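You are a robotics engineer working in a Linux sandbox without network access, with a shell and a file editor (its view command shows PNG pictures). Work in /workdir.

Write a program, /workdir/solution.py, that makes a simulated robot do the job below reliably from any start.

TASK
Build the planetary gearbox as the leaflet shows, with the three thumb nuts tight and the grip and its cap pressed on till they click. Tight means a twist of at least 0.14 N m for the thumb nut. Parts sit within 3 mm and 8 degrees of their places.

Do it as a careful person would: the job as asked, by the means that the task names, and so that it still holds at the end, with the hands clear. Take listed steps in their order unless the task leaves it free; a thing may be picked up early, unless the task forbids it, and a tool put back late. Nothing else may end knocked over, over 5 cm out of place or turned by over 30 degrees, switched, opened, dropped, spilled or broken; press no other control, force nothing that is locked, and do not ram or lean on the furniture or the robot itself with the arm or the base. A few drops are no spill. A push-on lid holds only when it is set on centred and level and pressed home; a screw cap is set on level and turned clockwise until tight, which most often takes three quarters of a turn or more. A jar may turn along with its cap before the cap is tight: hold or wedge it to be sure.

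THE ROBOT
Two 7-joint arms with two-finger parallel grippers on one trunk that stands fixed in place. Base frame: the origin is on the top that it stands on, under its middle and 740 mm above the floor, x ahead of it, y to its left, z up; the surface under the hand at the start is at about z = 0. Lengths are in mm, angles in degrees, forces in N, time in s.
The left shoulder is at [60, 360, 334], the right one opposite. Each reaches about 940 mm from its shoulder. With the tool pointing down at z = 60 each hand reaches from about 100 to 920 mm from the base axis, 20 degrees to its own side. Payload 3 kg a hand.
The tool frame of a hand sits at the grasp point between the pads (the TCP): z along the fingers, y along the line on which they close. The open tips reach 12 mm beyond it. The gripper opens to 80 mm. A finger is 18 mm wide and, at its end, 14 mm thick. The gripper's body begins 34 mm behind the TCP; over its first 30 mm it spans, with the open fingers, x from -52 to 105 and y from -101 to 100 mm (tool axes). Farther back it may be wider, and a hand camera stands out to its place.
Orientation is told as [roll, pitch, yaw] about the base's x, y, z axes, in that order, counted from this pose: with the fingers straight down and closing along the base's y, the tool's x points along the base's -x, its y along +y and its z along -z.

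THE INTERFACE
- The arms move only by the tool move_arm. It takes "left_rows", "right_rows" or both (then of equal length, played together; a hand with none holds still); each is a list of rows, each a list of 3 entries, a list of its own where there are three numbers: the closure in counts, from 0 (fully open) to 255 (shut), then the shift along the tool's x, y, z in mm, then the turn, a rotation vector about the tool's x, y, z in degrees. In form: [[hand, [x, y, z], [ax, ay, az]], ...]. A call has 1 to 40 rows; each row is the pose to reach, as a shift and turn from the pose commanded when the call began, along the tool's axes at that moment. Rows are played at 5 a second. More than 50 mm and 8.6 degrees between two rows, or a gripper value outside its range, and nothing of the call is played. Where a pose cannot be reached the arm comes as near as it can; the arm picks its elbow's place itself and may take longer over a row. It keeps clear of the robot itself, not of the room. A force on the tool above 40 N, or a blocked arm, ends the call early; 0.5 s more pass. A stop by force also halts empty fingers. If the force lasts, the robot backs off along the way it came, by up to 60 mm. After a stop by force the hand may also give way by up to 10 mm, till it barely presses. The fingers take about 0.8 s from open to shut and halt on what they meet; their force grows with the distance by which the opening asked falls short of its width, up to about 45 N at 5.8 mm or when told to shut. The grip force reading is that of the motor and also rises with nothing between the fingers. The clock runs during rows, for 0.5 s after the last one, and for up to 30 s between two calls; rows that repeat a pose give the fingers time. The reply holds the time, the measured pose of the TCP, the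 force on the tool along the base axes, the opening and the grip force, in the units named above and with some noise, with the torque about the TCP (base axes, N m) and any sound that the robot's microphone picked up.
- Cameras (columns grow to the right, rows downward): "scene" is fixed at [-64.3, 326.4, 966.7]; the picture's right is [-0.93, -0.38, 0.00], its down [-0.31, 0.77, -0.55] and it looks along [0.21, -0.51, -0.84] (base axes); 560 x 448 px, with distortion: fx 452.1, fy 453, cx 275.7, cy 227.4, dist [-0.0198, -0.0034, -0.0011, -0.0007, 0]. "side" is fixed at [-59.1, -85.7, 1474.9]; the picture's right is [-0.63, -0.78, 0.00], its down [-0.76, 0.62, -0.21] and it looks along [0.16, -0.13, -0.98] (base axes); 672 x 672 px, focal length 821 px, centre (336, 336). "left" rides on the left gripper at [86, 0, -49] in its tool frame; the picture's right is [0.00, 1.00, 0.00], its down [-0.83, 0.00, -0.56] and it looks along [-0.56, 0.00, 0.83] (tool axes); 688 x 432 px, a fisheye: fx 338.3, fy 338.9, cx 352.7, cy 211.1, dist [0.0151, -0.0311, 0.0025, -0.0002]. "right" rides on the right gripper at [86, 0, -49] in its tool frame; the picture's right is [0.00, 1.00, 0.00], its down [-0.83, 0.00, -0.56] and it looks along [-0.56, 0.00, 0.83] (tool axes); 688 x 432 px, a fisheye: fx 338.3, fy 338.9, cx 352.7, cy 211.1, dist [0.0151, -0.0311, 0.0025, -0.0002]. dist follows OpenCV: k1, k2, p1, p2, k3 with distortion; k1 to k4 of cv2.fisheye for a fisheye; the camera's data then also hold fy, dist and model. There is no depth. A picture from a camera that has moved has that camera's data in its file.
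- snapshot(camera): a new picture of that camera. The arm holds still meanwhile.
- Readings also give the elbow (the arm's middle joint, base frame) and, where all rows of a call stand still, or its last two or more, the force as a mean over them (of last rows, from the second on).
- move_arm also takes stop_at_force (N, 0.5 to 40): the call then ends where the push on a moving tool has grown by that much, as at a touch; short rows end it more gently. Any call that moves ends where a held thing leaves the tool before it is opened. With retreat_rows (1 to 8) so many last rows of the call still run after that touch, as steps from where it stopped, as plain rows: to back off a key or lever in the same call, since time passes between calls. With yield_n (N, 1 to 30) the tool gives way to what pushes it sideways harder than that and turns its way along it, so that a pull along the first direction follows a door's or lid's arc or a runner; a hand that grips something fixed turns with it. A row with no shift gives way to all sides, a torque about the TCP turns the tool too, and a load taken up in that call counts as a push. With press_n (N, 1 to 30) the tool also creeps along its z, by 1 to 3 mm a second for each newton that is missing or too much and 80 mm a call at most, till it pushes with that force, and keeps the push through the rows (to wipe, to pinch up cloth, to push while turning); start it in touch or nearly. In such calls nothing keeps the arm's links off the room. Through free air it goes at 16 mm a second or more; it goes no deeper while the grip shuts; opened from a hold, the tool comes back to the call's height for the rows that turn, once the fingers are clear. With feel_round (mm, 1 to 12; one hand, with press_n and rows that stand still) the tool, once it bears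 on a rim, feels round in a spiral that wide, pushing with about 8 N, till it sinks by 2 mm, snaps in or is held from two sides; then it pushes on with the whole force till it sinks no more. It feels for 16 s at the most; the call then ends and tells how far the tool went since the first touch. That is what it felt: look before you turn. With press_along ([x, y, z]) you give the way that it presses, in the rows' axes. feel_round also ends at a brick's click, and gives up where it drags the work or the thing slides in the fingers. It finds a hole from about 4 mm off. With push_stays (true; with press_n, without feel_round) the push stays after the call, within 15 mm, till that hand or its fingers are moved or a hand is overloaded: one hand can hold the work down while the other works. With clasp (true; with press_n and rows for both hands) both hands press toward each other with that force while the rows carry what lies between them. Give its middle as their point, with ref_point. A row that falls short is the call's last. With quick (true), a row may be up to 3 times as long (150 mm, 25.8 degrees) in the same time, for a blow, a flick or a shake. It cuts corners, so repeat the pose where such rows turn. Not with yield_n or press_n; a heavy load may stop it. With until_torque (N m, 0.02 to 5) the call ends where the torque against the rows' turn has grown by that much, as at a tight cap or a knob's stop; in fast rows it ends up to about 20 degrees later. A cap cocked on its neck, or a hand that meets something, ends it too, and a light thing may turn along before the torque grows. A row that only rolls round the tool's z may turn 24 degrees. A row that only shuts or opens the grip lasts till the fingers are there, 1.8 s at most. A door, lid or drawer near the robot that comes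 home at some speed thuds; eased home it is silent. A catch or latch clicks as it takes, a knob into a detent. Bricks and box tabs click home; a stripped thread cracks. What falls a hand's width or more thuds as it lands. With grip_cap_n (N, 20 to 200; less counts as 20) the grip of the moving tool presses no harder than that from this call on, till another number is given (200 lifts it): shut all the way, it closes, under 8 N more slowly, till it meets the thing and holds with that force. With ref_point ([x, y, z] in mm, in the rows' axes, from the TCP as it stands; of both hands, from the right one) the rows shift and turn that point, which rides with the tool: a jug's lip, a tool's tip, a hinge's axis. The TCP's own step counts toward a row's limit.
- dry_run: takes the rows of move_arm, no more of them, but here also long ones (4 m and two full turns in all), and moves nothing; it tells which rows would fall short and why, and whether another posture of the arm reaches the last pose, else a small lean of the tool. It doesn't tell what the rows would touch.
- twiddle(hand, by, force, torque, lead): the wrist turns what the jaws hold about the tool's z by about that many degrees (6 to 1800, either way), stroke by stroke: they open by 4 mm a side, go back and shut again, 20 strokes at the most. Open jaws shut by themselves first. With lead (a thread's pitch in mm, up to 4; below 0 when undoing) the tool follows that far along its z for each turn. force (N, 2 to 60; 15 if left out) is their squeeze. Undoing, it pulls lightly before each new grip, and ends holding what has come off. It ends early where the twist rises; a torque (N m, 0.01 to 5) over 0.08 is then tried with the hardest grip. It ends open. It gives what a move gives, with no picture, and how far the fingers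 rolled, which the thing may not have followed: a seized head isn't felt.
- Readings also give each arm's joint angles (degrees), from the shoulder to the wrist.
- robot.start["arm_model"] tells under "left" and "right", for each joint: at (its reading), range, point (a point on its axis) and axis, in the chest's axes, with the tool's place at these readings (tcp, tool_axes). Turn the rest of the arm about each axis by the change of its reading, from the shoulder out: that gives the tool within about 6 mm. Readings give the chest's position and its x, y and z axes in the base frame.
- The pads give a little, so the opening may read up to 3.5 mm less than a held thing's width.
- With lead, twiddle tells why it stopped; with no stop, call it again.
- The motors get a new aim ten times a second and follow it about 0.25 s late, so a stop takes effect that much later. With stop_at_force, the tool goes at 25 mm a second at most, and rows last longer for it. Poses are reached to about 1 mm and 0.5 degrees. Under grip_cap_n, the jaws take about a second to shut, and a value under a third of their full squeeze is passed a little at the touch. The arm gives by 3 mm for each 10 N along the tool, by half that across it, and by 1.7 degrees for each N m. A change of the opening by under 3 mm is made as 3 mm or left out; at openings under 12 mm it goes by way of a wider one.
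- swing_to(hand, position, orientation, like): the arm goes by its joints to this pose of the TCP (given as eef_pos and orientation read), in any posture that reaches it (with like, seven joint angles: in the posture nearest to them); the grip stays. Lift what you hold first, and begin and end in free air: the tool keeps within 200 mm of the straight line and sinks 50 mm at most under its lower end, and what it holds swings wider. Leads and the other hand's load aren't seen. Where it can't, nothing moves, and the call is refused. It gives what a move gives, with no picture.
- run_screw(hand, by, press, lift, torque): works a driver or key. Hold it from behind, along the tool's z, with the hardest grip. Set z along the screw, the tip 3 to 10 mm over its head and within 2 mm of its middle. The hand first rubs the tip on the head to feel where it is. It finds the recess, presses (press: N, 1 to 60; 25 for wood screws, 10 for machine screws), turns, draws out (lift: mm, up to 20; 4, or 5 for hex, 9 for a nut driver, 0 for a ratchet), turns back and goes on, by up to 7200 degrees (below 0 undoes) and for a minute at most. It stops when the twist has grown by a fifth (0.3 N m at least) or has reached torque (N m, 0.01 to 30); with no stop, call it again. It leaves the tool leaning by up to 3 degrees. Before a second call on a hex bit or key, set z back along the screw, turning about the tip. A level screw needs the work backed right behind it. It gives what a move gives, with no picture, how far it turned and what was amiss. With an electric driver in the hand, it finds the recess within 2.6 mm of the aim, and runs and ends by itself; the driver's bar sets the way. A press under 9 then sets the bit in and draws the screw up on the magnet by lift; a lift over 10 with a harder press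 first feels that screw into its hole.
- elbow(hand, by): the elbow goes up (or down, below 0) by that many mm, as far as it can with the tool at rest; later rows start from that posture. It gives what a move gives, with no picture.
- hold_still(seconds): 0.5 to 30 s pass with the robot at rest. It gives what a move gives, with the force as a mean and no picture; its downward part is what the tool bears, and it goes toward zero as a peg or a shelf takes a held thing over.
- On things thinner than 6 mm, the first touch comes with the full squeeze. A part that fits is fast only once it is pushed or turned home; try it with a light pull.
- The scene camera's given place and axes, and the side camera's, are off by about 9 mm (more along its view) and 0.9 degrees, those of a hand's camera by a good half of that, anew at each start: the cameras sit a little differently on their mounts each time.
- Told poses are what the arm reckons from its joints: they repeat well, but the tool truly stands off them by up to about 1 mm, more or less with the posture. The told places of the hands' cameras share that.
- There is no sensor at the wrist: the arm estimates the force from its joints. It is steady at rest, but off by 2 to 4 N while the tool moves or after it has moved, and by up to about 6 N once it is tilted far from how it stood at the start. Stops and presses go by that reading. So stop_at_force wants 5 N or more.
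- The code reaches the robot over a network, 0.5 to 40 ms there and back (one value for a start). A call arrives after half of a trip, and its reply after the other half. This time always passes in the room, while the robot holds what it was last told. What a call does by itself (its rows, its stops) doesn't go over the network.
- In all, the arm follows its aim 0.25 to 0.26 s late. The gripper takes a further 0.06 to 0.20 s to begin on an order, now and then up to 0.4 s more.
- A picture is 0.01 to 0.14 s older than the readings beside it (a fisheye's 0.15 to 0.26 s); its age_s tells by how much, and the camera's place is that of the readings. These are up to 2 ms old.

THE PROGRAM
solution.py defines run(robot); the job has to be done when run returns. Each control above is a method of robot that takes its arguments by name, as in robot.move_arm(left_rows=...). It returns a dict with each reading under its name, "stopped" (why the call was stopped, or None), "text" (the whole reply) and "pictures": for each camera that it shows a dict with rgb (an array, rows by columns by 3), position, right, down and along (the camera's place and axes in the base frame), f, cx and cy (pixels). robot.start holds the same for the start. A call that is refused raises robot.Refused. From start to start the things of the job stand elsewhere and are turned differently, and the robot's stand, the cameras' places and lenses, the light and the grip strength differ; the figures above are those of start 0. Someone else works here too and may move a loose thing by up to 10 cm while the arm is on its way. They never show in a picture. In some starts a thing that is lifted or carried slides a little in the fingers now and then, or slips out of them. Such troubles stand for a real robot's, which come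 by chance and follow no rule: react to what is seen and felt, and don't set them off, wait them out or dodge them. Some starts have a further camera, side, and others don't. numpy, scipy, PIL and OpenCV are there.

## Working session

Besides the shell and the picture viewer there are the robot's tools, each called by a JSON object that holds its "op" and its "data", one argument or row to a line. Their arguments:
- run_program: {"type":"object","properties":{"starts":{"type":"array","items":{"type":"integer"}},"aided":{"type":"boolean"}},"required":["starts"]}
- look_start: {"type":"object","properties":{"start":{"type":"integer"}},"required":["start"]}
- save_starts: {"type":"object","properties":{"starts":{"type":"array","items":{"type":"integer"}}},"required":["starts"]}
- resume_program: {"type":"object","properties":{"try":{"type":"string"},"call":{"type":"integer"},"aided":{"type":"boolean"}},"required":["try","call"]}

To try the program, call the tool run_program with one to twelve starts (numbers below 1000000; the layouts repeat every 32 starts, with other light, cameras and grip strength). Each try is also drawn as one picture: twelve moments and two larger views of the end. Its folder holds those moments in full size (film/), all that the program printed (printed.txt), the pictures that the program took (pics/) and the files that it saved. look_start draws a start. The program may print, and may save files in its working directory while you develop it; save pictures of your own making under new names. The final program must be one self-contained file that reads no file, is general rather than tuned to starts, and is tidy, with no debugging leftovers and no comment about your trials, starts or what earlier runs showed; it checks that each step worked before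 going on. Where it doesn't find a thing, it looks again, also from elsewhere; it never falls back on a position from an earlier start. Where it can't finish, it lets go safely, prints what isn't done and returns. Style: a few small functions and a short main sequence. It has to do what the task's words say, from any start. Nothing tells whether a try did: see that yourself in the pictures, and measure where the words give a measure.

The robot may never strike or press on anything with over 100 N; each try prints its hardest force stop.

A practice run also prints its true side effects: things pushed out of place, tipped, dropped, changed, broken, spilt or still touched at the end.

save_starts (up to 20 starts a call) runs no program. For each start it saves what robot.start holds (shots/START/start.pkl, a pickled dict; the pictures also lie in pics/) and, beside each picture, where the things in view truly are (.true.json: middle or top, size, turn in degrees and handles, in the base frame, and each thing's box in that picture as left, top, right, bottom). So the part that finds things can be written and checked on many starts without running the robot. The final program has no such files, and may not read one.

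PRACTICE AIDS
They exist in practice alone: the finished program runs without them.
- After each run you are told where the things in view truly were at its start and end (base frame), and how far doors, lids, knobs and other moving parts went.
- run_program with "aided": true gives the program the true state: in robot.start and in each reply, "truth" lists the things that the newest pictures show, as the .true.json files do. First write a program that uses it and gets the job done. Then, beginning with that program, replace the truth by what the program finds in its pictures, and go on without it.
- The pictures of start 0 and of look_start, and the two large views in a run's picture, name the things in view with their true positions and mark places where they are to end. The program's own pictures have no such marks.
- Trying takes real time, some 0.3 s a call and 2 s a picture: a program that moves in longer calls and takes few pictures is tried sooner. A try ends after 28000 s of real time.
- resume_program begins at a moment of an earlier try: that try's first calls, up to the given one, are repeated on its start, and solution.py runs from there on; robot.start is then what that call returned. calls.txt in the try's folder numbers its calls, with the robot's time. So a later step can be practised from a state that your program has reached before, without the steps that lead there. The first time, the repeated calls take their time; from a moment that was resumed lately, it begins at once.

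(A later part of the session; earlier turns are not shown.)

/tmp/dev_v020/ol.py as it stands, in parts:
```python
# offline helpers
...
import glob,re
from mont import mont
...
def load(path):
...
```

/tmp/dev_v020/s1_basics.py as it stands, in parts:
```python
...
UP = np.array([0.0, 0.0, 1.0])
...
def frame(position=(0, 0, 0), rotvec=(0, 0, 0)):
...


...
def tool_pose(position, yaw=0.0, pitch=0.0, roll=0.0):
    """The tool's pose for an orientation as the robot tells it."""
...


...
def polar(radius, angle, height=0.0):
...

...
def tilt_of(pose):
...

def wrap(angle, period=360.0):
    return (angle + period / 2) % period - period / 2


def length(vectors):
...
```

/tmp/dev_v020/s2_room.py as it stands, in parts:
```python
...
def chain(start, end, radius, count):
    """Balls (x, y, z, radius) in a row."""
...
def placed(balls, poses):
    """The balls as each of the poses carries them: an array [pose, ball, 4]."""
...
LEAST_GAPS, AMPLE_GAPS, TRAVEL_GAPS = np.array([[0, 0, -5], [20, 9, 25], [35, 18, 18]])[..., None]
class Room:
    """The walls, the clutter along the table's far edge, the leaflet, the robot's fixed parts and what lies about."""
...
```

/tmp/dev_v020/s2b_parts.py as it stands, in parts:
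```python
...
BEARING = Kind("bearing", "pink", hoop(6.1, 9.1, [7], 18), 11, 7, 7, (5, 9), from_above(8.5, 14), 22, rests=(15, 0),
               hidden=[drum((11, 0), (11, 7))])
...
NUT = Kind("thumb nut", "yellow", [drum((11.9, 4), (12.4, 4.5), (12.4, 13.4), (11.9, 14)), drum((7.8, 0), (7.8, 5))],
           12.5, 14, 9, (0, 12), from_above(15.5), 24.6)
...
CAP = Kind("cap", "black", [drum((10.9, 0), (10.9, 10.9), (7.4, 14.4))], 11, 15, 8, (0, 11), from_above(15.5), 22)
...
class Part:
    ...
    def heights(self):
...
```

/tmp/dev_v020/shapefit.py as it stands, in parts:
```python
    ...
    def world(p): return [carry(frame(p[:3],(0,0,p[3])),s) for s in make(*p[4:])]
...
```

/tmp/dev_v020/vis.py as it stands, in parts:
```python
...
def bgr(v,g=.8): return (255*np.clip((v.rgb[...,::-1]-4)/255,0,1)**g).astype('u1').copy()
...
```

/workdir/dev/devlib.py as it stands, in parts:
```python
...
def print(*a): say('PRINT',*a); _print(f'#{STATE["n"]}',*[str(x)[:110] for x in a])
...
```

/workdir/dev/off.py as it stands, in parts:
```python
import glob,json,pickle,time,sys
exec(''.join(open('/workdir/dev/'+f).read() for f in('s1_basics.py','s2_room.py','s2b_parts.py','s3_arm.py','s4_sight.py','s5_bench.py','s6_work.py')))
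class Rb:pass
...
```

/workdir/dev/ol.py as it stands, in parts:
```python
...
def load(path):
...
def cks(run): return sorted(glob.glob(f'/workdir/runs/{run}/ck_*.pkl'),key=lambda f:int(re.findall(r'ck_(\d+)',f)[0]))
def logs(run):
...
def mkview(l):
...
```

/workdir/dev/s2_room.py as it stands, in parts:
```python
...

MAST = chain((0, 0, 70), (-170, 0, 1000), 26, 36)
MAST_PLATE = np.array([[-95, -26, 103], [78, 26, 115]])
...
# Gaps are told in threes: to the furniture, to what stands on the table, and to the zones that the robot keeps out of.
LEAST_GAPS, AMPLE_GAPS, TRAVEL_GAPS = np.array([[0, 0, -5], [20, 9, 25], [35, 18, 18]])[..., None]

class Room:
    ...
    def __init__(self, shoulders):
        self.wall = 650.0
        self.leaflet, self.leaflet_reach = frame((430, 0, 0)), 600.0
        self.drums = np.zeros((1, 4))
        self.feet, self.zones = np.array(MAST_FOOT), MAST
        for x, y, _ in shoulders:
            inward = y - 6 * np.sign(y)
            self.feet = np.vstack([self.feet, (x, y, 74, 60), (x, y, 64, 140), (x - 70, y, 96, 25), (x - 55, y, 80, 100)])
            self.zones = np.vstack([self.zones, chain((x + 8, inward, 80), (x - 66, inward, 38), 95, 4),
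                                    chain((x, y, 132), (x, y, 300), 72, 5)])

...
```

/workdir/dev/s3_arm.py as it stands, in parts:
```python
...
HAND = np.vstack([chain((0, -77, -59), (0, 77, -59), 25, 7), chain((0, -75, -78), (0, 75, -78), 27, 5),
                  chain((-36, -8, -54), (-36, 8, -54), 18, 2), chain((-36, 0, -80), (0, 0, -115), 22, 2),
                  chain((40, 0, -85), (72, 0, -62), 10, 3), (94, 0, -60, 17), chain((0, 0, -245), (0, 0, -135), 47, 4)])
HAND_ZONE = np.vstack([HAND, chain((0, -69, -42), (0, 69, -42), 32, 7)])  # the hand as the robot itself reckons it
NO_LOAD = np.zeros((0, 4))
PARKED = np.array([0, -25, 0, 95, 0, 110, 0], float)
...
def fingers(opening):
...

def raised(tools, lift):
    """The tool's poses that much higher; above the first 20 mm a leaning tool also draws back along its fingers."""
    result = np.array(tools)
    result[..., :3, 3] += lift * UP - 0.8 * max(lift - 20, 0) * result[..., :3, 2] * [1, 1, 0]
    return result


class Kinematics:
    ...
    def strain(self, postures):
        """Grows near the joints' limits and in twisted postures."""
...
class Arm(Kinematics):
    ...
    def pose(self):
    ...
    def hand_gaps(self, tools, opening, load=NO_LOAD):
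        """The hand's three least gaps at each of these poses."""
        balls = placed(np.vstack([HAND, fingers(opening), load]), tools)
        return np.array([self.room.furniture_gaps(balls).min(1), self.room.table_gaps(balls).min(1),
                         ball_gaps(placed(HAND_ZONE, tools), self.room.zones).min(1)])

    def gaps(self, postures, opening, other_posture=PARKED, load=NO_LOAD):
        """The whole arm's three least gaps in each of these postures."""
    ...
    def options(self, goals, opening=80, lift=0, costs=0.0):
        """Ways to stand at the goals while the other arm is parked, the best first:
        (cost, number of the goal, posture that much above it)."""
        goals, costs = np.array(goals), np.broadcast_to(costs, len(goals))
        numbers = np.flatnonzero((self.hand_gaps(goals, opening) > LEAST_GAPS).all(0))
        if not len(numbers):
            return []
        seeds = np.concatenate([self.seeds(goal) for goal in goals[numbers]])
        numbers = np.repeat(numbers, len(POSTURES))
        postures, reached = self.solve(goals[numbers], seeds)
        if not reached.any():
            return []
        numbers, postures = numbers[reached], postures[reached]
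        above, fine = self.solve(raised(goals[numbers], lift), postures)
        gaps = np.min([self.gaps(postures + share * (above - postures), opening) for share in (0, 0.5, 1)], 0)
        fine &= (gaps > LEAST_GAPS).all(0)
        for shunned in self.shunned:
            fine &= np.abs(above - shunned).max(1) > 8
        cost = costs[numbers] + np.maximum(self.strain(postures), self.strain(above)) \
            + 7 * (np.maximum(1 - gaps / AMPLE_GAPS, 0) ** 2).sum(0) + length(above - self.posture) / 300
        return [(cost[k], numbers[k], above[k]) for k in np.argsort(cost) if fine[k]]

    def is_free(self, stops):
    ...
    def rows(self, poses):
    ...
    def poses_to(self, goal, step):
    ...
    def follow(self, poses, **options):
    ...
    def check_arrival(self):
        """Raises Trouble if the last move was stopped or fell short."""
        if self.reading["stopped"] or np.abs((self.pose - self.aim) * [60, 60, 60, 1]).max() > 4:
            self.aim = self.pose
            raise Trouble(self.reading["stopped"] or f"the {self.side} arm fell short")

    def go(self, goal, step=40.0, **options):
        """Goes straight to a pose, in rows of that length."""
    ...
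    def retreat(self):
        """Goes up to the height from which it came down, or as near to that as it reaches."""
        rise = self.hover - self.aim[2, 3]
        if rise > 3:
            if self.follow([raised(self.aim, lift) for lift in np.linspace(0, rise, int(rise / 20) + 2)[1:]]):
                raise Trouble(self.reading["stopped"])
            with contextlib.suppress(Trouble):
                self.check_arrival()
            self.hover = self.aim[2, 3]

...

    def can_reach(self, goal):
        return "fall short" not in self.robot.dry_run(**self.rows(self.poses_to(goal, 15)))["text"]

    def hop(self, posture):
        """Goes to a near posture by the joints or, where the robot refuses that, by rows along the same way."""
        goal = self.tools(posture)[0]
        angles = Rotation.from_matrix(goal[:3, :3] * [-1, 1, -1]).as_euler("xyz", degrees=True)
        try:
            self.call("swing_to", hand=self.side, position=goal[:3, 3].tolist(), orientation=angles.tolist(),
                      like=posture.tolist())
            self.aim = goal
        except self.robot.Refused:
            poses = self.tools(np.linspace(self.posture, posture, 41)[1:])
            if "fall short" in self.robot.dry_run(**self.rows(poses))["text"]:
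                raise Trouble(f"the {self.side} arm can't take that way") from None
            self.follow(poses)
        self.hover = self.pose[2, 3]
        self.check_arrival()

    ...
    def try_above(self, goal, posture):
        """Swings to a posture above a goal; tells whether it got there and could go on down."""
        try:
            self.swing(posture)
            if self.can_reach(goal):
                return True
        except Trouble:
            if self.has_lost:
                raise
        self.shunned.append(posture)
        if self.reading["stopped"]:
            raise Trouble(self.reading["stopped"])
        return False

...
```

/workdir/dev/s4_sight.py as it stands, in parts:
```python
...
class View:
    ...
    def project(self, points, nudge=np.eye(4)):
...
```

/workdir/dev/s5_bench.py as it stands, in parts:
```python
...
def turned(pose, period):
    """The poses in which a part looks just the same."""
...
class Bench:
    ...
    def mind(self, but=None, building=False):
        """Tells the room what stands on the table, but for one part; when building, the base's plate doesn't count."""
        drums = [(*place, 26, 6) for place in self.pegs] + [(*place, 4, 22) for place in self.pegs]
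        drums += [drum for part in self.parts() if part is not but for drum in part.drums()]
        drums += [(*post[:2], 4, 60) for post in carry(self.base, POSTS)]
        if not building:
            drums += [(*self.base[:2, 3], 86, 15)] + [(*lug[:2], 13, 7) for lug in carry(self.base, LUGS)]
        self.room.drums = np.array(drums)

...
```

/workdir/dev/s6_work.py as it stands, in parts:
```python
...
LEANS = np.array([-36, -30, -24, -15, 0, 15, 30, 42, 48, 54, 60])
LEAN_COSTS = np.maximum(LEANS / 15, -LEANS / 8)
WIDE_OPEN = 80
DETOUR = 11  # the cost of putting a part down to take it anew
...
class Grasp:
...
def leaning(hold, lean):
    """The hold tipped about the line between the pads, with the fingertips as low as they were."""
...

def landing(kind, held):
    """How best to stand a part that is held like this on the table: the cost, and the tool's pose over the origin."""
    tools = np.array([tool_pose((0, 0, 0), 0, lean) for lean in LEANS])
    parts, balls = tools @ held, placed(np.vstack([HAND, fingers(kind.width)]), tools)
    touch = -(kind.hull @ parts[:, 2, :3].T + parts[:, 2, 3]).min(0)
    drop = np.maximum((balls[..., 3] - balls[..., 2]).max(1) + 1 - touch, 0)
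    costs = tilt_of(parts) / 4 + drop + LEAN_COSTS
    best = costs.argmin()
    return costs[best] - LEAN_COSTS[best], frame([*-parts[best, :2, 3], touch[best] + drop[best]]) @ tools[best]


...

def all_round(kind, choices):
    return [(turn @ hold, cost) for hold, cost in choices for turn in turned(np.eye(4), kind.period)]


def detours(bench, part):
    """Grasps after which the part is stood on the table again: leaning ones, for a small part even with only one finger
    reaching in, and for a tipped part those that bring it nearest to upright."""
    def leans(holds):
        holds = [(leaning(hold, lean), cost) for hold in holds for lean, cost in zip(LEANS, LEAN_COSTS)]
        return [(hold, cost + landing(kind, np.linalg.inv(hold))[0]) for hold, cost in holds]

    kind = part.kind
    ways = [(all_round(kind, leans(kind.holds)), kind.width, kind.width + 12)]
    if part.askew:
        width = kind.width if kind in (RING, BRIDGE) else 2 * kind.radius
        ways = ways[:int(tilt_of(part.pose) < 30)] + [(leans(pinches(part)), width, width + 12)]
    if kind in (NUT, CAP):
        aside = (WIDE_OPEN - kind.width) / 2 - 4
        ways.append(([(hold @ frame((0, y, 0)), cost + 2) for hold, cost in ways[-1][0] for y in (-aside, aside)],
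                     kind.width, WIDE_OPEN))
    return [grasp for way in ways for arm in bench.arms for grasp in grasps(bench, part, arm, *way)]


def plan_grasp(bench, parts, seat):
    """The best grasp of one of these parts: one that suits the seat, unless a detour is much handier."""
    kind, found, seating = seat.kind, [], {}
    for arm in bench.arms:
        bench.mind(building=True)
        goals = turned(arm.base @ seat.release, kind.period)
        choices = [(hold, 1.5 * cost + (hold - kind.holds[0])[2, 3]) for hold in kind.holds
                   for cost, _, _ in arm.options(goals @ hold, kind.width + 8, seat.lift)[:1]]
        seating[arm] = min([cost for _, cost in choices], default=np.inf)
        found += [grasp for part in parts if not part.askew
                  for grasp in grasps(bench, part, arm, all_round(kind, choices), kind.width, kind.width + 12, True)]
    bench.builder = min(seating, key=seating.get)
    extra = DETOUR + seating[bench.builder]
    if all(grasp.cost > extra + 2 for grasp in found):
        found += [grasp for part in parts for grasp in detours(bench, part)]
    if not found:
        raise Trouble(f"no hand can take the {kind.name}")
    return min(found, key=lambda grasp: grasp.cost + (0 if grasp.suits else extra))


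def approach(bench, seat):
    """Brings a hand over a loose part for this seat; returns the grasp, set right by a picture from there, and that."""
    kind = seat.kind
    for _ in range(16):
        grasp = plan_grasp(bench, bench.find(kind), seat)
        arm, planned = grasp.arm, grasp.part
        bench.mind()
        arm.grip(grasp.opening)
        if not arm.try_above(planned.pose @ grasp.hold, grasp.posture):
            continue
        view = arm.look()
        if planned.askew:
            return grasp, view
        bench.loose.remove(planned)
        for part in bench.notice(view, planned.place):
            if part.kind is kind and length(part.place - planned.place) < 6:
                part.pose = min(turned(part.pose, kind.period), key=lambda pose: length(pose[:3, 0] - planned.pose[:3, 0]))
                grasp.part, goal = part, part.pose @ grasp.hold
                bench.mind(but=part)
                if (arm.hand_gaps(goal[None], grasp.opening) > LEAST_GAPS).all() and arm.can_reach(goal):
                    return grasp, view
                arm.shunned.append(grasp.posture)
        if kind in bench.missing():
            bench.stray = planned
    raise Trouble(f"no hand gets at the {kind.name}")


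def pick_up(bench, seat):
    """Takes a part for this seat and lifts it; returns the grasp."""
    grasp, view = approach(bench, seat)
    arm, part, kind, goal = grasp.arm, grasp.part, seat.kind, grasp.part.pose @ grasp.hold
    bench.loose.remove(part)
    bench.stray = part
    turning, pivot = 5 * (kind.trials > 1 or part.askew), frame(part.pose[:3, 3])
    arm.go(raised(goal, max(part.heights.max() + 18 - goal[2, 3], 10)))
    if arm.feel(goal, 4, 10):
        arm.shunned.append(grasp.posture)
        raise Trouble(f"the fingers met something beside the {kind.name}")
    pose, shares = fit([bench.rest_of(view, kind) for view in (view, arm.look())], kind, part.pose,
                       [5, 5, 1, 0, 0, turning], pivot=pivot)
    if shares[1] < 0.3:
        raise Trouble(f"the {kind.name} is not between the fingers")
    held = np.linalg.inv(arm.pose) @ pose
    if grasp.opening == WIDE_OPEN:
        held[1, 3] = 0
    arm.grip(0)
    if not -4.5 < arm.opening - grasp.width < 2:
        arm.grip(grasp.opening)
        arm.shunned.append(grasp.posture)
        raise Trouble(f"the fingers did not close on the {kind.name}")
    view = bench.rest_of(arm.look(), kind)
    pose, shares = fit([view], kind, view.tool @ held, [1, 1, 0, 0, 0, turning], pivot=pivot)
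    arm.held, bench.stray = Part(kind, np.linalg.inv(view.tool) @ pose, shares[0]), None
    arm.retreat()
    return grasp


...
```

```bash
cd /workdir/dev; mkdir -p old/v021; cp s[1-6]*.py devlib.py old/v021/; python3 - <<'E'
import re
def sub(f,a,b):
    s=open(f).read();assert s.count(a)==1,(f,a,s.count(a));open(f,'w').write(s.replace(a,b))
sub('s2_room.py','MAST = chain((0, 0, 70), (-170, 0, 1000), 26, 36)','MAST = np.vstack([chain((0, 0, 70), (-170, 0, 1000), 26, 36), chain((-69, 0, 92), (16, 0, 92), 26, 5)])')
sub('s2_room.py','''            self.zones = np.vstack([self.zones, chain((x + 8, inward, 80), (x - 66, inward, 38), 95, 4),
                                    chain((x, y, 132), (x, y, 300), 72, 5)])''','''            self.zones = np.vstack([self.zones, chain((x + 6, inward, 70), (x + 6, inward, 129), 96, 3),
                                    chain((x - 75, y, 72), (x - 35, (y + inward) / 2, 71), 94, 2),
                                    chain((x, y, 181), (x, y, 300), 70, 4)])''')
sub('s2_room.py','[[0, 0, -5], [20','[[0, 0, -1.5], [20')
sub('s3_arm.py','''HAND_ZONE = np.vstack([HAND, chain((0, -69, -42), (0, 69, -42), 32, 7)])  # the hand as the robot itself reckons it
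''','')
sub('s3_arm.py','''def raised(tools''','''def hand_zone(opening):
    """The hand as the robot itself reckons it, to keep it off its own body."""
    return np.vstack([chain((0, -72, -58), (0, 72, -58), 32, 7), (85, 0, -70, 24.5), (-18, 0, -54, 36.5),
                      chain((0, -opening / 2 - 8, 2), (0, opening / 2 + 8, 2), 15, 2), chain((0, 0, -247), (0, 0, -135), 37, 4)])


def raised(tools''')
sub('s3_arm.py','placed(HAND_ZONE, tools)','placed(hand_zone(opening), tools)')
E
cat > t39.py <<'E'
exec(open('/workdir/dev/ol.py').read())
def up(G,lift,k,L):
    R=G.copy();R[:,:3,3]+=lift*UP-k*min(lift,L)*G[:,:3,2]*[1,1,0];return R
def study(b,part,tag):
    b.mind(but=part);a=b.arms[0];kind=part.kind
    P=[(lean,y,yaw) for lean in range(39,61,3) for y in (-25,-17,-8,0,8,17,25) for yaw in range(0,360,5)]
    G=np.array([frame(part.pose[:3,3],yaw*UP)@leaning(kind.holds[0],lean)@frame((0,y,0)) for lean,y,yaw in P]);P=np.array(P)
    g0=a.hand_gaps(G,80);keep=(g0>LEAST_GAPS).all(0);G,P,g0=G[keep],P[keep],g0[:,keep]
    print(tag,part.place,len(G))
    for k,L in ((0,0),(1,15),(1,25),(1,40),(1.5,15),(1.5,25),(0.6,70)):
        g=np.min([a.hand_gaps(up(G,l,k,L),80) for l in (0,8,15,25,40,55,70)],0) if len(G) else np.zeros((3,0))
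        s=np.minimum(g[1],g[2]+1);o=np.argsort(-s)[:4]
        print('  ',k,L,(g>LEAST_GAPS).all(0).sum(),[(tuple(P[i].tolist()),g[1:,i].round(1).tolist()) for i in o])
for run in('021_start159','021_start144'):
    b=load(cks(run)[-1]);study(b,[p for p in b.loose if p.kind is CAP][0],run)
for s in (7,21):
    b=world(s);p=min([p for p in b.loose if p.kind is NUT],key=lambda p:length(p.place-(60,360)));study(b,p,s)
E
python3 t39.py
```

```text
021_start159 [  16.4 -255.8] 19
   0 0 0 [((51, 25, 95), [3.9, -6.4]), ((48, 25, 95), [3.7, -6.5]), ((45, 25, 95), [3.6, -6.6]), ((51, 8, 90), [4.0, -7.7])]
   1 15 10 [((51, 8, 85), [8.6, 0.2]), ((45, 17, 90), [6.5, -0.3]), ((54, 0, 85), [6.3, -0.3]), ((48, 8, 85), [8.5, -0.4])]
   1 25 10 [((54, 0, 85), [6.3, 0.7]), ((51, 0, 85), [6.2, 0.5]), ((51, 8, 85), [8.6, 0.4]), ((48, 8, 85), [8.5, 0.2])]
   1 40 5 [((54, 0, 85), [6.3, 0.7]), ((51, 0, 85), [6.2, 0.5]), ((48, 8, 85), [8.5, 0.2]), ((48, 0, 85), [6.0, -0.5])]
   1.5 15 10 [((54, 0, 85), [6.3, 0.7]), ((51, 0, 85), [6.2, 0.5]), ((51, 8, 85), [8.6, 0.4]), ((48, 8, 85), [8.5, 0.2])]
   1.5 25 4 [((51, 0, 85), [6.2, 0.5]), ((48, 8, 85), [8.5, 0.2]), ((48, 0, 85), [6.0, -0.5]), ((54, -17, 80), [5.6, -0.8])]
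   0.6 70 7 [((54, 0, 85), [6.3, 0.7]), ((51, 0, 85), [6.2, 0.5]), ((51, 8, 85), [8.6, 0.4]), ((48, 8, 85), [8.5, 0.2])]
021_start144 [ 171.2 -367.2] 5
   0 0 0 [((48, 8, 320), [1.7, -17.9]), ((45, 17, 315), [1.9, -18.6]), ((51, 0, 320), [0.1, -18.8]), ((51, 8, 315), [0.1, -21.2])]
   1 15 0 [((48, 8, 320), [0.8, -6.9]), ((51, 0, 320), [-0.0, -7.2]), ((45, 17, 315), [1.9, -8.7]), ((51, 8, 315), [-1.4, -10.0])]
   1 25 1 [((51, 0, 320), [-0.0, -0.6]), ((48, 8, 320), [0.8, -1.0]), ((45, 17, 315), [1.9, -2.0]), ((51, 8, 315), [-1.4, -2.4])]
   1 40 3 [((45, 17, 315), [1.9, 0.8]), ((51, 0, 320), [-0.0, -0.6]), ((48, 8, 320), [0.8, -1.0]), ((48, 8, 315), [1.5, -1.4])]
   1.5 15 0 [((48, 8, 320), [-1.1, -1.4]), ((51, 0, 320), [-2.1, -1.4]), ((45, 17, 315), [1.4, -3.7]), ((51, 8, 315), [-3.2, -4.3])]
   1.5 25 1 [((45, 17, 315), [1.4, 0.8]), ((48, 8, 315), [-0.1, -1.4]), ((48, 8, 320), [-1.1, -1.0]), ((51, 0, 320), [-2.1, -0.6])]
   0.6 70 2 [((51, 0, 320), [0.1, -0.9]), ((48, 8, 320), [1.7, -1.0]), ((45, 17, 315), [1.9, -2.0]), ((51, 8, 315), [0.1, -3.2])]
7 [ 57. 467.] 134
   0 0 57 [((54, 8, 85), [7.4, 5.7]), ((54, 17, 85), [7.4, 4.7]), ((54, -25, 90), [7.4, 4.6]), ((54, 0, 85), [7.4, 4.2])]
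   1 15 121 [((51, 25, 70), [16.7, 9.3]), ((51, 25, 75), [16.7, 8.3]), ((51, 25, 65), [16.7, 7.1]), ((51, 25, 80), [15.5, 6.6])]
   1 25 134 [((51, 25, 70), [16.7, 9.9]), ((51, 25, 65), [16.7, 8.4]), ((51, 25, 75), [16.7, 8.3]), ((48, 25, 65), [16.9, 6.8])]
   1 40 134 [((51, 25, 70), [16.7, 9.9]), ((51, 25, 65), [16.7, 8.4]), ((51, 25, 75), [16.7, 8.3]), ((48, 25, 65), [16.9, 6.8])]
   1.5 15 134 [((51, 25, 70), [16.7, 9.9]), ((51, 25, 65), [16.7, 8.4]), ((51, 25, 75), [16.7, 8.3]), ((48, 25, 65), [16.9, 6.8])]
   1.5 25 134 [((51, 25, 70), [16.7, 9.9]), ((51, 25, 65), [16.7, 8.4]), ((51, 25, 75), [16.7, 8.3]), ((48, 25, 65), [16.9, 6.8])]
   0.6 70 131 [((51, 25, 70), [16.7, 9.9]), ((51, 25, 65), [16.7, 8.4]), ((51, 25, 75), [16.7, 8.3]), ((48, 25, 65), [16.9, 6.8])]
21 [111. 461.] 300
   0 0 163 [((51, -25, 75), [16.7, 6.8]), ((51, 25, 60), [16.7, 6.6]), ((54, 25, 75), [7.4, 6.4]), ((54, 25, 65), [7.4, 9.7])]
   1 15 279 [((51, -25, 90), [16.7, 12.1]), ((51, 25, 45), [16.7, 11.9]), ((51, 25, 40), [16.7, 10.9]), ((51, -25, 95), [16.7, 10.5])]
   1 25 300 [((51, -25, 90), [16.7, 12.1]), ((51, 25, 45), [16.7, 11.9]), ((51, 25, 40), [16.7, 11.7]), ((51, -25, 95), [16.7, 11.5])]
   1 40 300 [((51, -25, 90), [16.7, 12.1]), ((51, 25, 45), [16.7, 11.9]), ((51, 25, 40), [16.7, 11.7]), ((51, -25, 95), [16.7, 11.5])]
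   1.5 15 300 [((51, -25, 90), [16.7, 12.1]), ((51, 25, 45), [16.7, 11.9]), ((51, 25, 40), [16.7, 11.7]), ((51, -25, 95), [16.7, 11.5])]
   1.5 25 300 [((51, -25, 90), [16.7, 12.1]), ((51, 25, 45), [16.7, 11.9]), ((51, 25, 40), [16.7, 11.7]), ((51, -25, 95), [16.7, 11.5])]
   0.6 70 297 [((51, -25, 90), [16.7, 12.1]), ((51, 25, 45), [16.7, 11.9]), ((51, 25, 40), [16.7, 11.7]), ((51, -25, 95), [16.7, 11.5])]
```

```bash
cd /workdir/dev; grep -h -A12 '"bearing holder"' ../shots/16/pics/*.true.json | tr -d ' \n' | cut -c1-300; echo; cat > t39.py <<'E'
exec(open('/workdir/dev/ol.py').read())
def up(G,lift,k,L):
    R=G.copy();R[:,:3,3]+=lift*UP-k*min(lift,L)*G[:,:3,2]*[1,1,0];return R
def study(b,part,tag):
    b.mind(but=part);a=b.arms[0];kind=part.kind;print(tag,part.place,b.pegs)
    for y in (-25,-12,0,12,25):
      op=min(80,kind.width+12+2*abs(y));P=[(lean,yaw) for lean in range(39,61,3) for yaw in range(0,360,3)]
      G=np.array([frame(part.pose[:3,3],yaw*UP)@leaning(kind.holds[0],lean)@frame((0,y,0)) for lean,yaw in P]);P=np.array(P)
      g0=a.hand_gaps(G,op);keep=(g0>[[0],[-4],[-6]]).all(0);G,P,g0=G[keep],P[keep],g0[:,keep]
      if not len(G): continue
      for k,L in ((1,32),):
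        g=np.min([a.hand_gaps(up(G,l,k,L),op) for l in (0,8,15,25,40,55,70)],0) if len(G) else np.zeros((3,0))
        s=np.minimum(g[1],g[2]+1);o=np.argsort(-s)[:5]
        print('  y',y,(g>[[0],[0],[-3]]).all(0).sum(),[(tuple(P[i].tolist()),g0[1:,i].round(1).tolist(),g[1:,i].round(1).tolist()) for i in o])
for run in('021_start159','021_start144'):
    b=load(cks(run)[-1]);b.room.zones=Room([a.shoulder for a in b.arms]).zones;study(b,[p for p in b.loose if p.kind is CAP][0],run)
for r in pickle.load(open('/workdir/runs/023_start159/probe.pkl','rb')):
    if r['side']=='right' and 'no clear' not in r['txt']: print(r['c'][0],r['lean'],r['y'],r['dyaw'],b.arms[0].hand_gaps(r['g'][None],80)[2].round(1),end=' | ')
E
python3 t39.py
```

```text
021_start159 [  16.4 -255.8] [array([ 218.6, -214.8]), array([ 217.2, -250.1]), array([ 215.5, -324. ]), array([ 217.7, -288.2])]
  y -25 0 [((54, 96), [-1.8, -5.2], [-1.8, -15.1])]
  y -12 0 [((54, 90), [0.4, -4.5], [0.4, -4.8]), ((57, 81), [-3.8, -2.9], [-3.8, -2.9]), ((57, 78), [-3.6, -5.1], [-3.6, -5.1]), ((54, 87), [1.6, -5.3], [1.6, -5.3]), ((54, 93), [-0.9, -3.7], [-0.9, -15.3])]
  y 0 6 [((54, 84), [2.9, -0.6], [2.9, -0.6]), ((54, 81), [4.2, -0.9], [4.2, -0.9]), ((54, 78), [5.4, -1.3], [5.4, -1.3]), ((54, 75), [6.1, -1.6], [6.1, -1.6]), ((54, 72), [4.8, -2.0], [4.8, -2.0])]
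  y 12 15 [((54, 81), [7.2, 2.8], [7.2, 2.8]), ((54, 78), [7.3, 1.7], [7.3, 1.7]), ((51, 78), [7.2, 1.5], [7.2, 1.5]), ((51, 81), [8.4, 1.2], [8.4, 1.2]), ((54, 75), [6.1, 0.6], [6.1, 0.6])]
  y 25 22 [((48, 81), [7.6, 3.2], [7.6, 3.2]), ((54, 78), [6.6, 2.5], [6.6, 2.5]), ((51, 78), [6.7, 2.3], [6.7, 2.3]), ((48, 78), [6.5, 2.2], [6.5, 2.2]), ((54, 75), [5.7, 1.5], [5.7, 1.5])]
021_start144 [ 171.2 -367.2] [array([ 252.9, -412.1]), array([ 252. , -379.1]), array([ 252. , -342.5]), array([ 254.3, -448.1])]
  y -25 0 [((42, 33), [-0.9, -4.6], [-0.9, -4.6]), ((42, 36), [-1.9, -4.8], [-1.9, -4.8]), ((45, 33), [-3.9, -1.9], [-3.9, -1.9]), ((42, 30), [-1.0, -5.9], [-1.0, -5.9])]
  y 0 0 [((54, 321), [-3.5, -4.6], [-3.5, -4.6]), ((54, 318), [-3.5, -4.9], [-3.5, -4.9]), ((54, 315), [-3.5, -5.2], [-3.5, -5.2]), ((54, 33), [-3.5, -5.5], [-4.2, -5.5]), ((57, 303), [-3.6, -5.5], [-3.6, -5.5])]
  y 12 0 [((51, 312), [-0.3, -2.7], [-2.0, -2.7]), ((51, 309), [0.1, -3.8], [-0.2, -3.8]), ((51, 318), [-2.8, -2.9], [-2.8, -2.9]), ((51, 315), [-1.0, -2.6], [-2.9, -2.6]), ((54, 309), [-3.5, -3.6], [-3.5, -3.6])]
  y 25 1 [((45, 312), [0.1, -2.2], [0.1, -2.2]), ((48, 312), [-1.5, -2.0], [-1.5, -2.0]), ((45, 309), [-0.8, -3.1], [-0.8, -3.1]), ((45, 315), [-3.1, -1.8], [-3.1, -1.8]), ((48, 309), [-3.1, -3.0], [-3.1, -3.0])]
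17.5 48 28 -39 [1.6] | 17.5 54 28 -39 [1.9] | 17.5 48 28 -32 [3.6] | 17.5 54 14 -32 [-0.8] | 17.5 54 28 -32 [2.1] | 17.5 48 28 -25 [0.8] | 17.5 54 28 -11 [4.9] | 17.5 54 -28 3 [1.8] | 172 54 28 -46 [-0.1] | 172 48 28 -39 [1.7] | 172 54 14 -39 [-2.5] | 172 54 28 -39 [2.] | 172 -33 -28 -32 [1.] | 172 48 28 -32 [2.] | 172 54 14 -32 [1.1] | 172 54 28 -32 [4.1] | 172 -33 -28 -25 [2.5] | 172 54 14 -25 [2.6] | 172 54 28 -25 [6.3] | 172 54 14 -18 [1.5] | 172 54 28 -18 [6.9] | 172 54 28 -11 [4.3] | 172 54 -28 -4 [1.] | 172 54 28 -4 [1.4] | 172 54 -28 3 [3.9] | 172 54 -28 10 [6.5] | 172 54 -14 10 [1.4] | 172 -33 28 17 [2.2] | 172 54 -28 17 [6.6] | 172 54 -14 17 [2.4] | 172 -33 28 24 [1.9] | 172 48 -28 24 [1.6] | 172 54 -28 24 [4.4] | 172 54 -14 24 [1.7] | 172 48 -28 31 [2.] | 172 54 -28 31 [2.3] | 172 54 -14 31 [-1.9] | 172 48 -28 38 [-0.1] | 172 54 -28 38 [0.2] | 
```

```bash
cd /workdir/dev; python3 - <<'E'
import json,glob
for f in glob.glob('/workdir/shots/*/pics/*.true.json'):
    T=[t for t in json.load(open(f))['things'] if 'holder' in t['name']]
    if T: print(f,T[0]);break
E
grep -n "picture" ../runs/021_start144/out.txt | sed -n 25,45p; cat sh.py
```

```text
69:#115 picture 24 outlook q [-17 -25   0 145  -8  96  21]
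94:#122 picture 25 approach q [ 57  79  52  41 -53  76  29]
97:#127 picture 26 pick_up q [ 62  87  49  31 -52  73  26]
100:#130 picture 27 pick_up q [ 62  87  49  30 -52  73  26]
106:#137 picture 28 see_hold q [ 63  34   0 110   0  36   4]
121:#152 picture 29 close_ups q [ 62  33   1 110  -1  38   4]
128:#158 picture 30 approach q [ 59  51  21  80 -20  53 -50]
131:#163 picture 31 pick_up q [ 60  58  19  78 -22  48 -49]
134:#166 picture 32 pick_up q [ 60  58  19  78 -22  48 -49]
138:#171 picture 33 see_hold q [ 58  36   2 105  -2  39  16]
147:#180 picture 34 close_ups q [ 59  35   1 105  -1  40   1]
156:#188 picture 35 approach q [  57   60   29   66  -29   61 -137]
159:#193 picture 36 pick_up q [  59   68   27   62  -30   57 -137]
162:#196 picture 37 pick_up q [  59   68   27   62  -30   57 -137]
168:#203 picture 38 see_hold q [ 64  28   0 120   0  32 -27]
177:#212 picture 39 close_ups q [ 63  27   1 119   0  34 -26]
184:#218 picture 40 approach q [ 60  64  27  61 -32  46  15]
187:#223 picture 41 pick_up q [ 52  88  60  46 -73  57  21]
190:#226 picture 42 pick_up q [ 52  88  60  46 -73  57  21]
198:#235 picture 43 put_down q [ 30  14   0 153  -1  -2   1]
204:#243 picture 44 close_ups q [ 30 -10   0 156   0  35   0]
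# usage: sh.py run out cols size  call-numbers...   (closeups round the last fit, or whole picture if size=0)
exec(open('/workdir/dev/ol.py').read())
run,out,cols,size=sys.argv[1],sys.argv[2],int(sys.argv[3]),int(sys.argv[4]);L=logs(run);ims=[]
for n in sys.argv[5:]:
    whole=n.endswith('w');n=int(n.rstrip('w'))
    l=min(L,key=lambda l:abs(l['n']-n));v=mkview(l);fits=[f for f in l.get('fits',[]) if f[0] in KINDS]
    if fits and not whole: ims.append(closeup(v,KINDS[fits[-1][0]],fits[-1][1],size,f"{l['n']} {l['tag']}"))
    else:
        im=bgr(v)
        for name,p in fits[-1:]: draw(im,v,KINDS[name],p)
        im=cv2.resize(im[::-1,::-1],None,fx=size/432,fy=size/432,interpolation=cv2.INTER_AREA);cv2.putText(im,f"{l['n']} {l['tag']}",(2,12),0,.42,(255,255,0));ims.append(im)
    if fits:
        p=fits[-1][1];T=[t for t in l['truth'] or [] if NAMES.get(t['name']) is KINDS[fits[-1][0]]]
        if T: t=min(T,key=lambda t:length(np.array(t['centre'])-p[:3,3]));print(l['n'],l['tag'],p[:3,3],{k:x for k,x in t.items() if k not in('box',)})
mont(out,cols,1,ims)
```

```bash
cd /workdir/dev; python3 - <<'E'
exec(open('/workdir/dev/ol.py').read())
L=logs('021_start144')
for l in L:
    T=[t for t in l['truth'] or [] if 'holder' in t['name']]
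    if T: print(l['n'],T[0]);break
b=load(cks('021_start144')[-1]);ims=[]
for n in (188,218,235):
    l=min(L,key=lambda l:abs(l['n']-n));v=mkview(l);im=cv2.resize(bgr(v),None,fx=2,fy=2)
    for p in b.pegs:
        for r,h in ((26,6),(4,22)):
            cv2.polylines(im,[np.round(2*v.project(polar(r,np.arange(0,360,15),h)+np.r_[p,0])).astype(np.int32)],True,(0,255,0),1)
    c=np.round(2*v.project(np.r_[np.mean(b.pegs,0),0])).astype(int);c=np.clip(c,(330,300),(1376-330,864-300));ims.append(im[c[1]-300:c[1]+300,c[0]-330:c[0]+330])
cv2.imwrite('/tmp/g.png',np.hstack(ims[1:]))
E
```

```text
13 {'name': 'bearing holder', 'centre': [252.0, -397.0, 10.0], 'size': [156.0, 44.0, 20.0], 'yaw': -89.0, 'tilt': 0, 'foot_top_z': [0.0, 20.0]}
```

View /tmp/g.png

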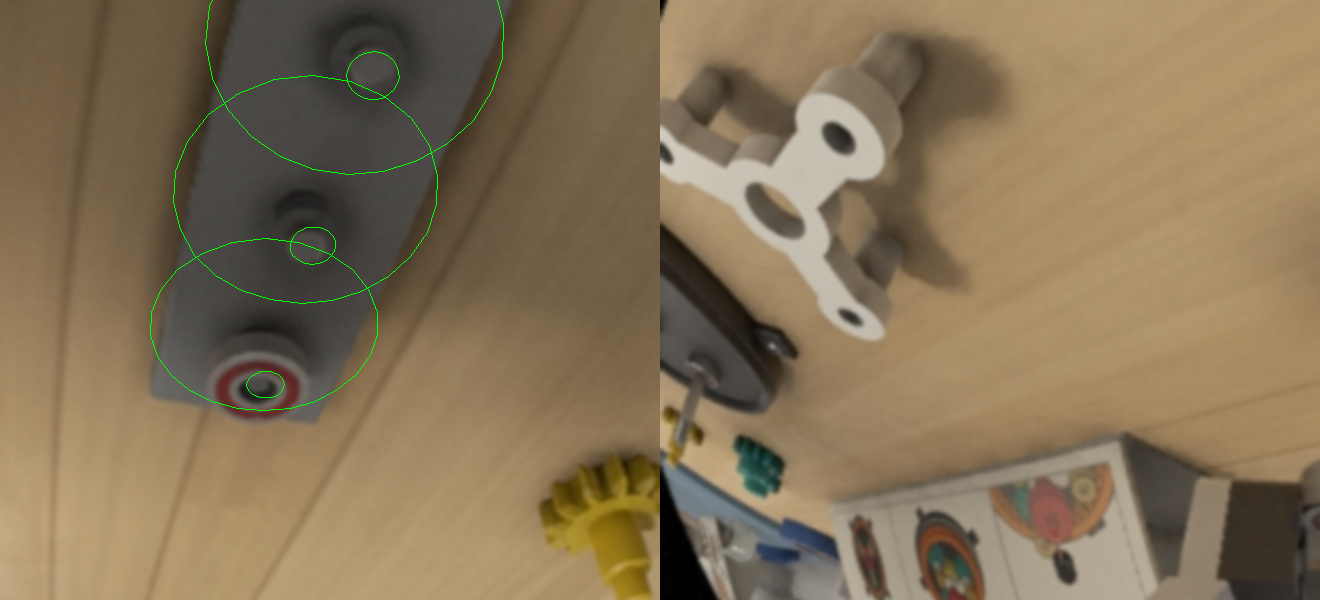

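```bash
cd /workdir/dev; python3 - <<'E'
def sub(f,a,b):
    s=open(f).read();assert s.count(a)==1,(f,a,s.count(a));open(f,'w').write(s.replace(a,b))
sub('s2_room.py','[[0, 0, -1.5], [20','[[0, 0, -3.5], [20')
f='s3_arm.py'
sub(f,'''    """The tool's poses that much higher; above the first 20 mm a leaning tool also draws back along its fingers."""
    result = np.array(tools)
    result[..., :3, 3] += lift * UP - 0.8 * max(lift - 20, 0) * result[..., :3, 2] * [1, 1, 0]
    return result
''','''    """The tool's poses that much higher; a leaning tool also draws back along its fingers at first."""
    result = np.array(tools)
    result[..., :3, 3] += lift * UP - min(lift, 32) * result[..., :3, 2] * [1, 1, 0]
    return result


def tightness(gaps):
    return 7 * (np.maximum(1 - gaps / AMPLE_GAPS, 0) ** 2).sum(0)
''')
sub(f,'''        numbers = np.flatnonzero((self.hand_gaps(goals, opening) > LEAST_GAPS).all(0))
        if not len(numbers):
            return []
''','''        gaps = self.hand_gaps(goals, opening)
        numbers = np.argsort(costs + tightness(gaps))
        numbers = numbers[(gaps[:, numbers] > LEAST_GAPS).all(0)][:300]
        if not len(numbers):
            return []
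        for height in {min(lift, 15), min(lift, 32), min(lift, 50)}:
            gaps[:, numbers] = np.minimum(gaps[:, numbers], self.hand_gaps(raised(goals[numbers], height), opening))
''')
sub(f,'''        gaps = np.min([self.gaps(postures + share * (above - postures), opening) for share in (0, 0.5, 1)], 0)
        fine &= (gaps > LEAST_GAPS).all(0)
        for shunned in self.shunned:
            fine &= np.abs(above - shunned).max(1) > 8
        cost = costs[numbers] + np.maximum(self.strain(postures), self.strain(above)) \\
            + 7 * (np.maximum(1 - gaps / AMPLE_GAPS, 0) ** 2).sum(0) + length(above - self.posture) / 300
        return [(cost[k], numbers[k], above[k]) for k in np.argsort(cost) if fine[k]]
''','''        gaps = np.min([gaps[:, numbers], self.gaps(postures, opening), self.gaps(above, opening)], 0)
        fine &= (gaps > LEAST_GAPS).all(0)
        cost = costs[numbers] + np.maximum(self.strain(postures), self.strain(above)) + tightness(gaps) \\
            + length(above - self.posture) / 300 + self.misgivings(above)
        return [(cost[k], numbers[k], above[k]) for k in np.argsort(cost) if fine[k]]

    def misgivings(self, postures):
        """A cost for being near a posture that did not work out, and for having the tool just as it was then."""
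        tools = self.tools(postures)
        return sum(10 * (np.abs(postures - shunned).max(1) < 8) + 5 * (mismatch(tools, self.tools(shunned)) < 2)
                   for shunned in self.shunned)
''')
sub(f,'''np.abs((self.pose - self.aim) * [60, 60, 60, 1]).max() > 4:''','mismatch(self.pose, self.aim) > 4:')
sub(f,'''    def can_reach(self, goal):
        return "fall short" not in self.robot.dry_run(**self.rows(self.poses_to(goal, 15)))["text"]
''','''    def way_down(self, goal, lift=0):
        """Poses from the hand's height down to a goal, or to that much above it."""
        top = max(self.aim[2, 3] - goal[2, 3], lift)
        lifts = np.linspace(top, lift, int((top - lift) / 15) + 2)
        return self.poses_to(raised(goal, top), 15) + [raised(goal, height) for height in lifts[1:]]

    def can_follow(self, poses):
        return "fall short" not in self.robot.dry_run(**self.rows(poses))["text"]
''')
sub(f,'''            if "fall short" in self.robot.dry_run(**self.rows(poses))["text"]:
''','''            if not self.can_follow(poses):
''')
sub(f,'if self.can_reach(goal):','if self.can_follow(self.way_down(goal)):')
sub(f,'int(rise / 20) + 2','int(rise / 15) + 2')
sub('s1_basics.py','''def wrap(angle''','''def mismatch(poses, other):
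    """About how far apart two poses are, counting a degree as a millimetre."""
    return np.abs((poses - other) * [60, 60, 60, 1]).max((-2, -1))


def wrap(angle''')
sub('s5_bench.py','[(*place, 26, 6) for place in self.pegs] + [(*place, 4, 22) for place in self.pegs]','[(*place, *size) for place in self.pegs for size in ((24, 6), (4, 20))]')
f='s6_work.py'
sub(f,'''LEAN_COSTS = np.maximum(LEANS / 15, -LEANS / 8)
''','''STEEP_LEANS = np.arange(42, 58, 3)
''')
sub(f,'''def landing(kind, held):''','''def lean_cost(lean):
    return np.maximum(lean / 15, -lean / 8)


def landing(kind, held):''')
sub(f,'''    costs = tilt_of(parts) / 4 + drop + LEAN_COSTS
    best = costs.argmin()
    return costs[best] - LEAN_COSTS[best], frame(''','''    costs = tilt_of(parts) / 4 + drop
    best = np.argmin(costs + lean_cost(leans))
    return costs[best], frame(''')
sub(f,'''    tools = np.array([tool_pose((0, 0, 0), 0, lean) for lean in LEANS])
''','''    leans = np.union1d(LEANS, STEEP_LEANS)
    tools = np.array([tool_pose((0, 0, 0), 0, lean) for lean in leans])
''')
sub(f,'''def all_round(kind, choices):
    return [(turn @ hold, cost) for hold, cost in choices for turn in turned(np.eye(4), kind.period)]
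''','''def all_round(choices, period):
    return [(hold, cost) for first, cost in choices for hold in turned(np.eye(4), period) @ first]
''')
sub(f,'''    def leans(holds):
        holds = [(leaning(hold, lean), cost) for hold in holds for lean, cost in zip(LEANS, LEAN_COSTS)]
''','''    def leans(holds, angles=LEANS):
        holds = [(leaning(hold, lean), lean_cost(lean)) for hold in holds for lean in angles]
''')
sub(f,'ways = [(all_round(kind, leans(kind.holds)), kind.width','ways = [(all_round(leans(kind.holds), kind.period), kind.width')
sub(f,'''        aside = (WIDE_OPEN - kind.width) / 2 - 4
        ways.append(([(hold @ frame((0, y, 0)), cost + 2) for hold, cost in ways[-1][0] for y in (-aside, aside)],
                     kind.width, WIDE_OPEN))
''','''        choices = ways[-1][0] if part.askew else all_round(leans(kind.holds, STEEP_LEANS), 3)
        shifts = [frame((0, side * ((WIDE_OPEN - kind.width) / 2 - 2.5), 0)) for side in (-1, 1)]
        ways.append(([(hold @ shift, cost + 2) for hold, cost in choices for shift in shifts], kind.width, WIDE_OPEN))
''')
sub(f,'all_round(kind, choices), kind.width, kind.width + 12, True)','all_round(choices, kind.period), kind.width, kind.width + 12, True)')
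sub(f,'and arm.can_reach(goal):','and arm.can_follow(arm.way_down(goal)):')
sub(f,'''    arm.go(raised(goal, max(part.heights.max() + 18 - goal[2, 3], 10)))
''','''    arm.follow(arm.way_down(goal, max(part.heights.max() + 18 - goal[2, 3], 10)))
    arm.check_arrival()
''')
sub(f,'''    arm.retreat()
    return grasp
''','''    if kind is BEARING:
        arm.go(frame(7 * UP) @ arm.aim)  # straight off its peg
    arm.retreat()
    return grasp
''')
E
cp old/v021/s*.py /tmp/ 2>/dev/null; ls plan*.txt; (python3 plan.py $(seq 0 15) > plan3a.txt 2>&1 & python3 plan.py $(seq 16 31) > plan3b.txt 2>&1; wait); cat plan3a.txt plan3b.txt
```

```text
plan.txt
plan1.txt
plan2.txt
0 r0(L15) r5F r0(L30) r0(L30) r0 r0 l0 r1(L30) l0 l0 l0 l1 r0(L0) r0 l0 32s
1 l0 l0 l0 l0 l0 r0 l0 l1 r0 r0 l0 l0 l0 r0 l0 10s
2 l0 l0 l0 l0 l0 l0 r0 l0 r0 r1 l0 r0 l5F r0 r0 10s
3 l0 l0 l0 l0 r0 r0 l0 r0 r0 l0 l0 l0 l1(L42) r0 l0 16s
4 r0 r1 r1 r1 r0 l0 r0 l0 l0 r1 l5F r1(L-15) l1(L48) r0 r0 18s
5 l0 l0 r0 l0 r0(L42) l0 l1 r0(L60) r0 r0 r0 r1 l6F r0 l0 18s
6 l0 l0 l0 l0<bear 212,-315 gaps 174,6,3> r0(L30) l0 l0 l0 r1 r0 l0 l0 l0(L48) l1 l0 13s
7 l0 l0 l0 l0 r0 l0 r0 r0 r1 l0 l0 l0 l1(L54W) l0 l0 13s
8 l0 l0 r0 l0 l0 l0 r0 r0 r0 l0 l0<thum 550,374 gaps 2,10,225> l0<thum 512,321 gaps 2,10,221> l6F l0 r0 17s
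9 l0 l0 l0 l0(L-15) r0 r0 l0 r0 r0 l1 l0 r0 r1<thum 63,151 gaps 360,10,6> l0 l0 13s
10 l0 l0 l0 l0 r0 r0 r0 l1 r0 r0 l0 r0 l0 l0 l0(L42W) 14s
11 l0 l0 l0 l0 r0 l0 r0 l0 r0 r0 l0 r1 l1(L30) r0 l0 17s
12 l0 l0 l0 l0 r0 l0 l0 r0(L54) r0 r0 l0 r0 l6F r0 r0 15s
13 l0 l0 l0 l0 l0 r0 l0 r0(L42) r0 l0 l0 r1(L30) l0(L54) r0 l0 20s
14 l0 l0 l0 l0 r1 r0 l0 r0(L48) l0 r0 r0 r0 l0(L54) l0 r0 13s
15 l0 l0 l0 l0 r1<sun  69,141 gaps 304,27,7> l0 r0 l0(L-15) r0 l0 l0 l5F l0(L54) l1 r0(L54) 16s
16 l1 l0 l1 r1(L30) r0 r0 l0 r0(L0) l0 l0 l0 r0 l5F r0(L48) [cap [ 172. -368.]] 14s
17 r0 l0 r0 l0 r0 l0 l0 l2 r0 l0 l0 r0 l1 l0<grip 171,-250 gaps 288,33,-1> r0 11s
18 l0 l0 l0 l0 r0 r0 l0 l1 r0 r0 r0 r0 r0 l0 l0 11s
19 l1 l0 l1<bear 203,-281 gaps 238,4,-2> l0<bear 182,-252 gaps 269,5,6> r1 r0 l0 l0 r0 r0 r0 l0(L54) r1(L42) l0 r6F 17s
20 l0 l0 r0 l0 r0 l0 r0 l0(L-15) r0 r0 l0 l5F l6F r0 l0 19s
21 l0 l0 r0 l0 r0 l0 l0 l1(L30) r0 l0 l0<thum 548,321 gaps 2,11,225> l5F l0(L54W) r0 l0 14s
22 l0 l0 l0 l0 r0 r0 l0 r0 r0 l0 l0 r0 r1 r0(L30) l0 14s
23 l0 l0 l0 l0 l0 r0 l0 r0 r0 r0 l0 r0 r0 r0 l0 11s
24 l0 l0 l0<bear 156,-218 gaps 293,6,7> l0<bear 175,-248 gaps 287,5,3> l0 r0 l0 r0 r0 l0 l0 r0 l0 r0 l0 9s
25 l0 l0 l0 l0 r0 r0 l0 r0 r0 r0 l0 l0 l0(L48) r0 l0 17s
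26 l0 l0 l0 l0 l0 l0 l0 l0(L54) r0 l0 l0 r1 l5F l1<grip 70,-81 gaps 361,1,18> r0 11s
27 l0 l0 l0 l0 r0 l0 l0 l0 r0 l0 l0 r0 r0 r0 l0 12s
28 r0 l0 l0 l0 r0 l0 l0 l1 r0 r0 r0 r0 r0 l0 r0 11s
29 l0 l0 l0 l0 l0 r0 l1(L30) r0(L54) r0 r0 r0 r0 l0 l0 r0 12s
30 l0 l0 l0 l0 l1 r0 l0 r1 r0 l0 r0 r1 l0(L54) r0 l0 14s
31 l0 l0 l0 l1<bear 215,-325 gaps 184,5,2> l0 l0 l0 r0(L30) r0 l0(L30) r0 l0 l0(L54) r0 r1(L48W)<cap 18,-256 gaps 366,8,3> 15s
```

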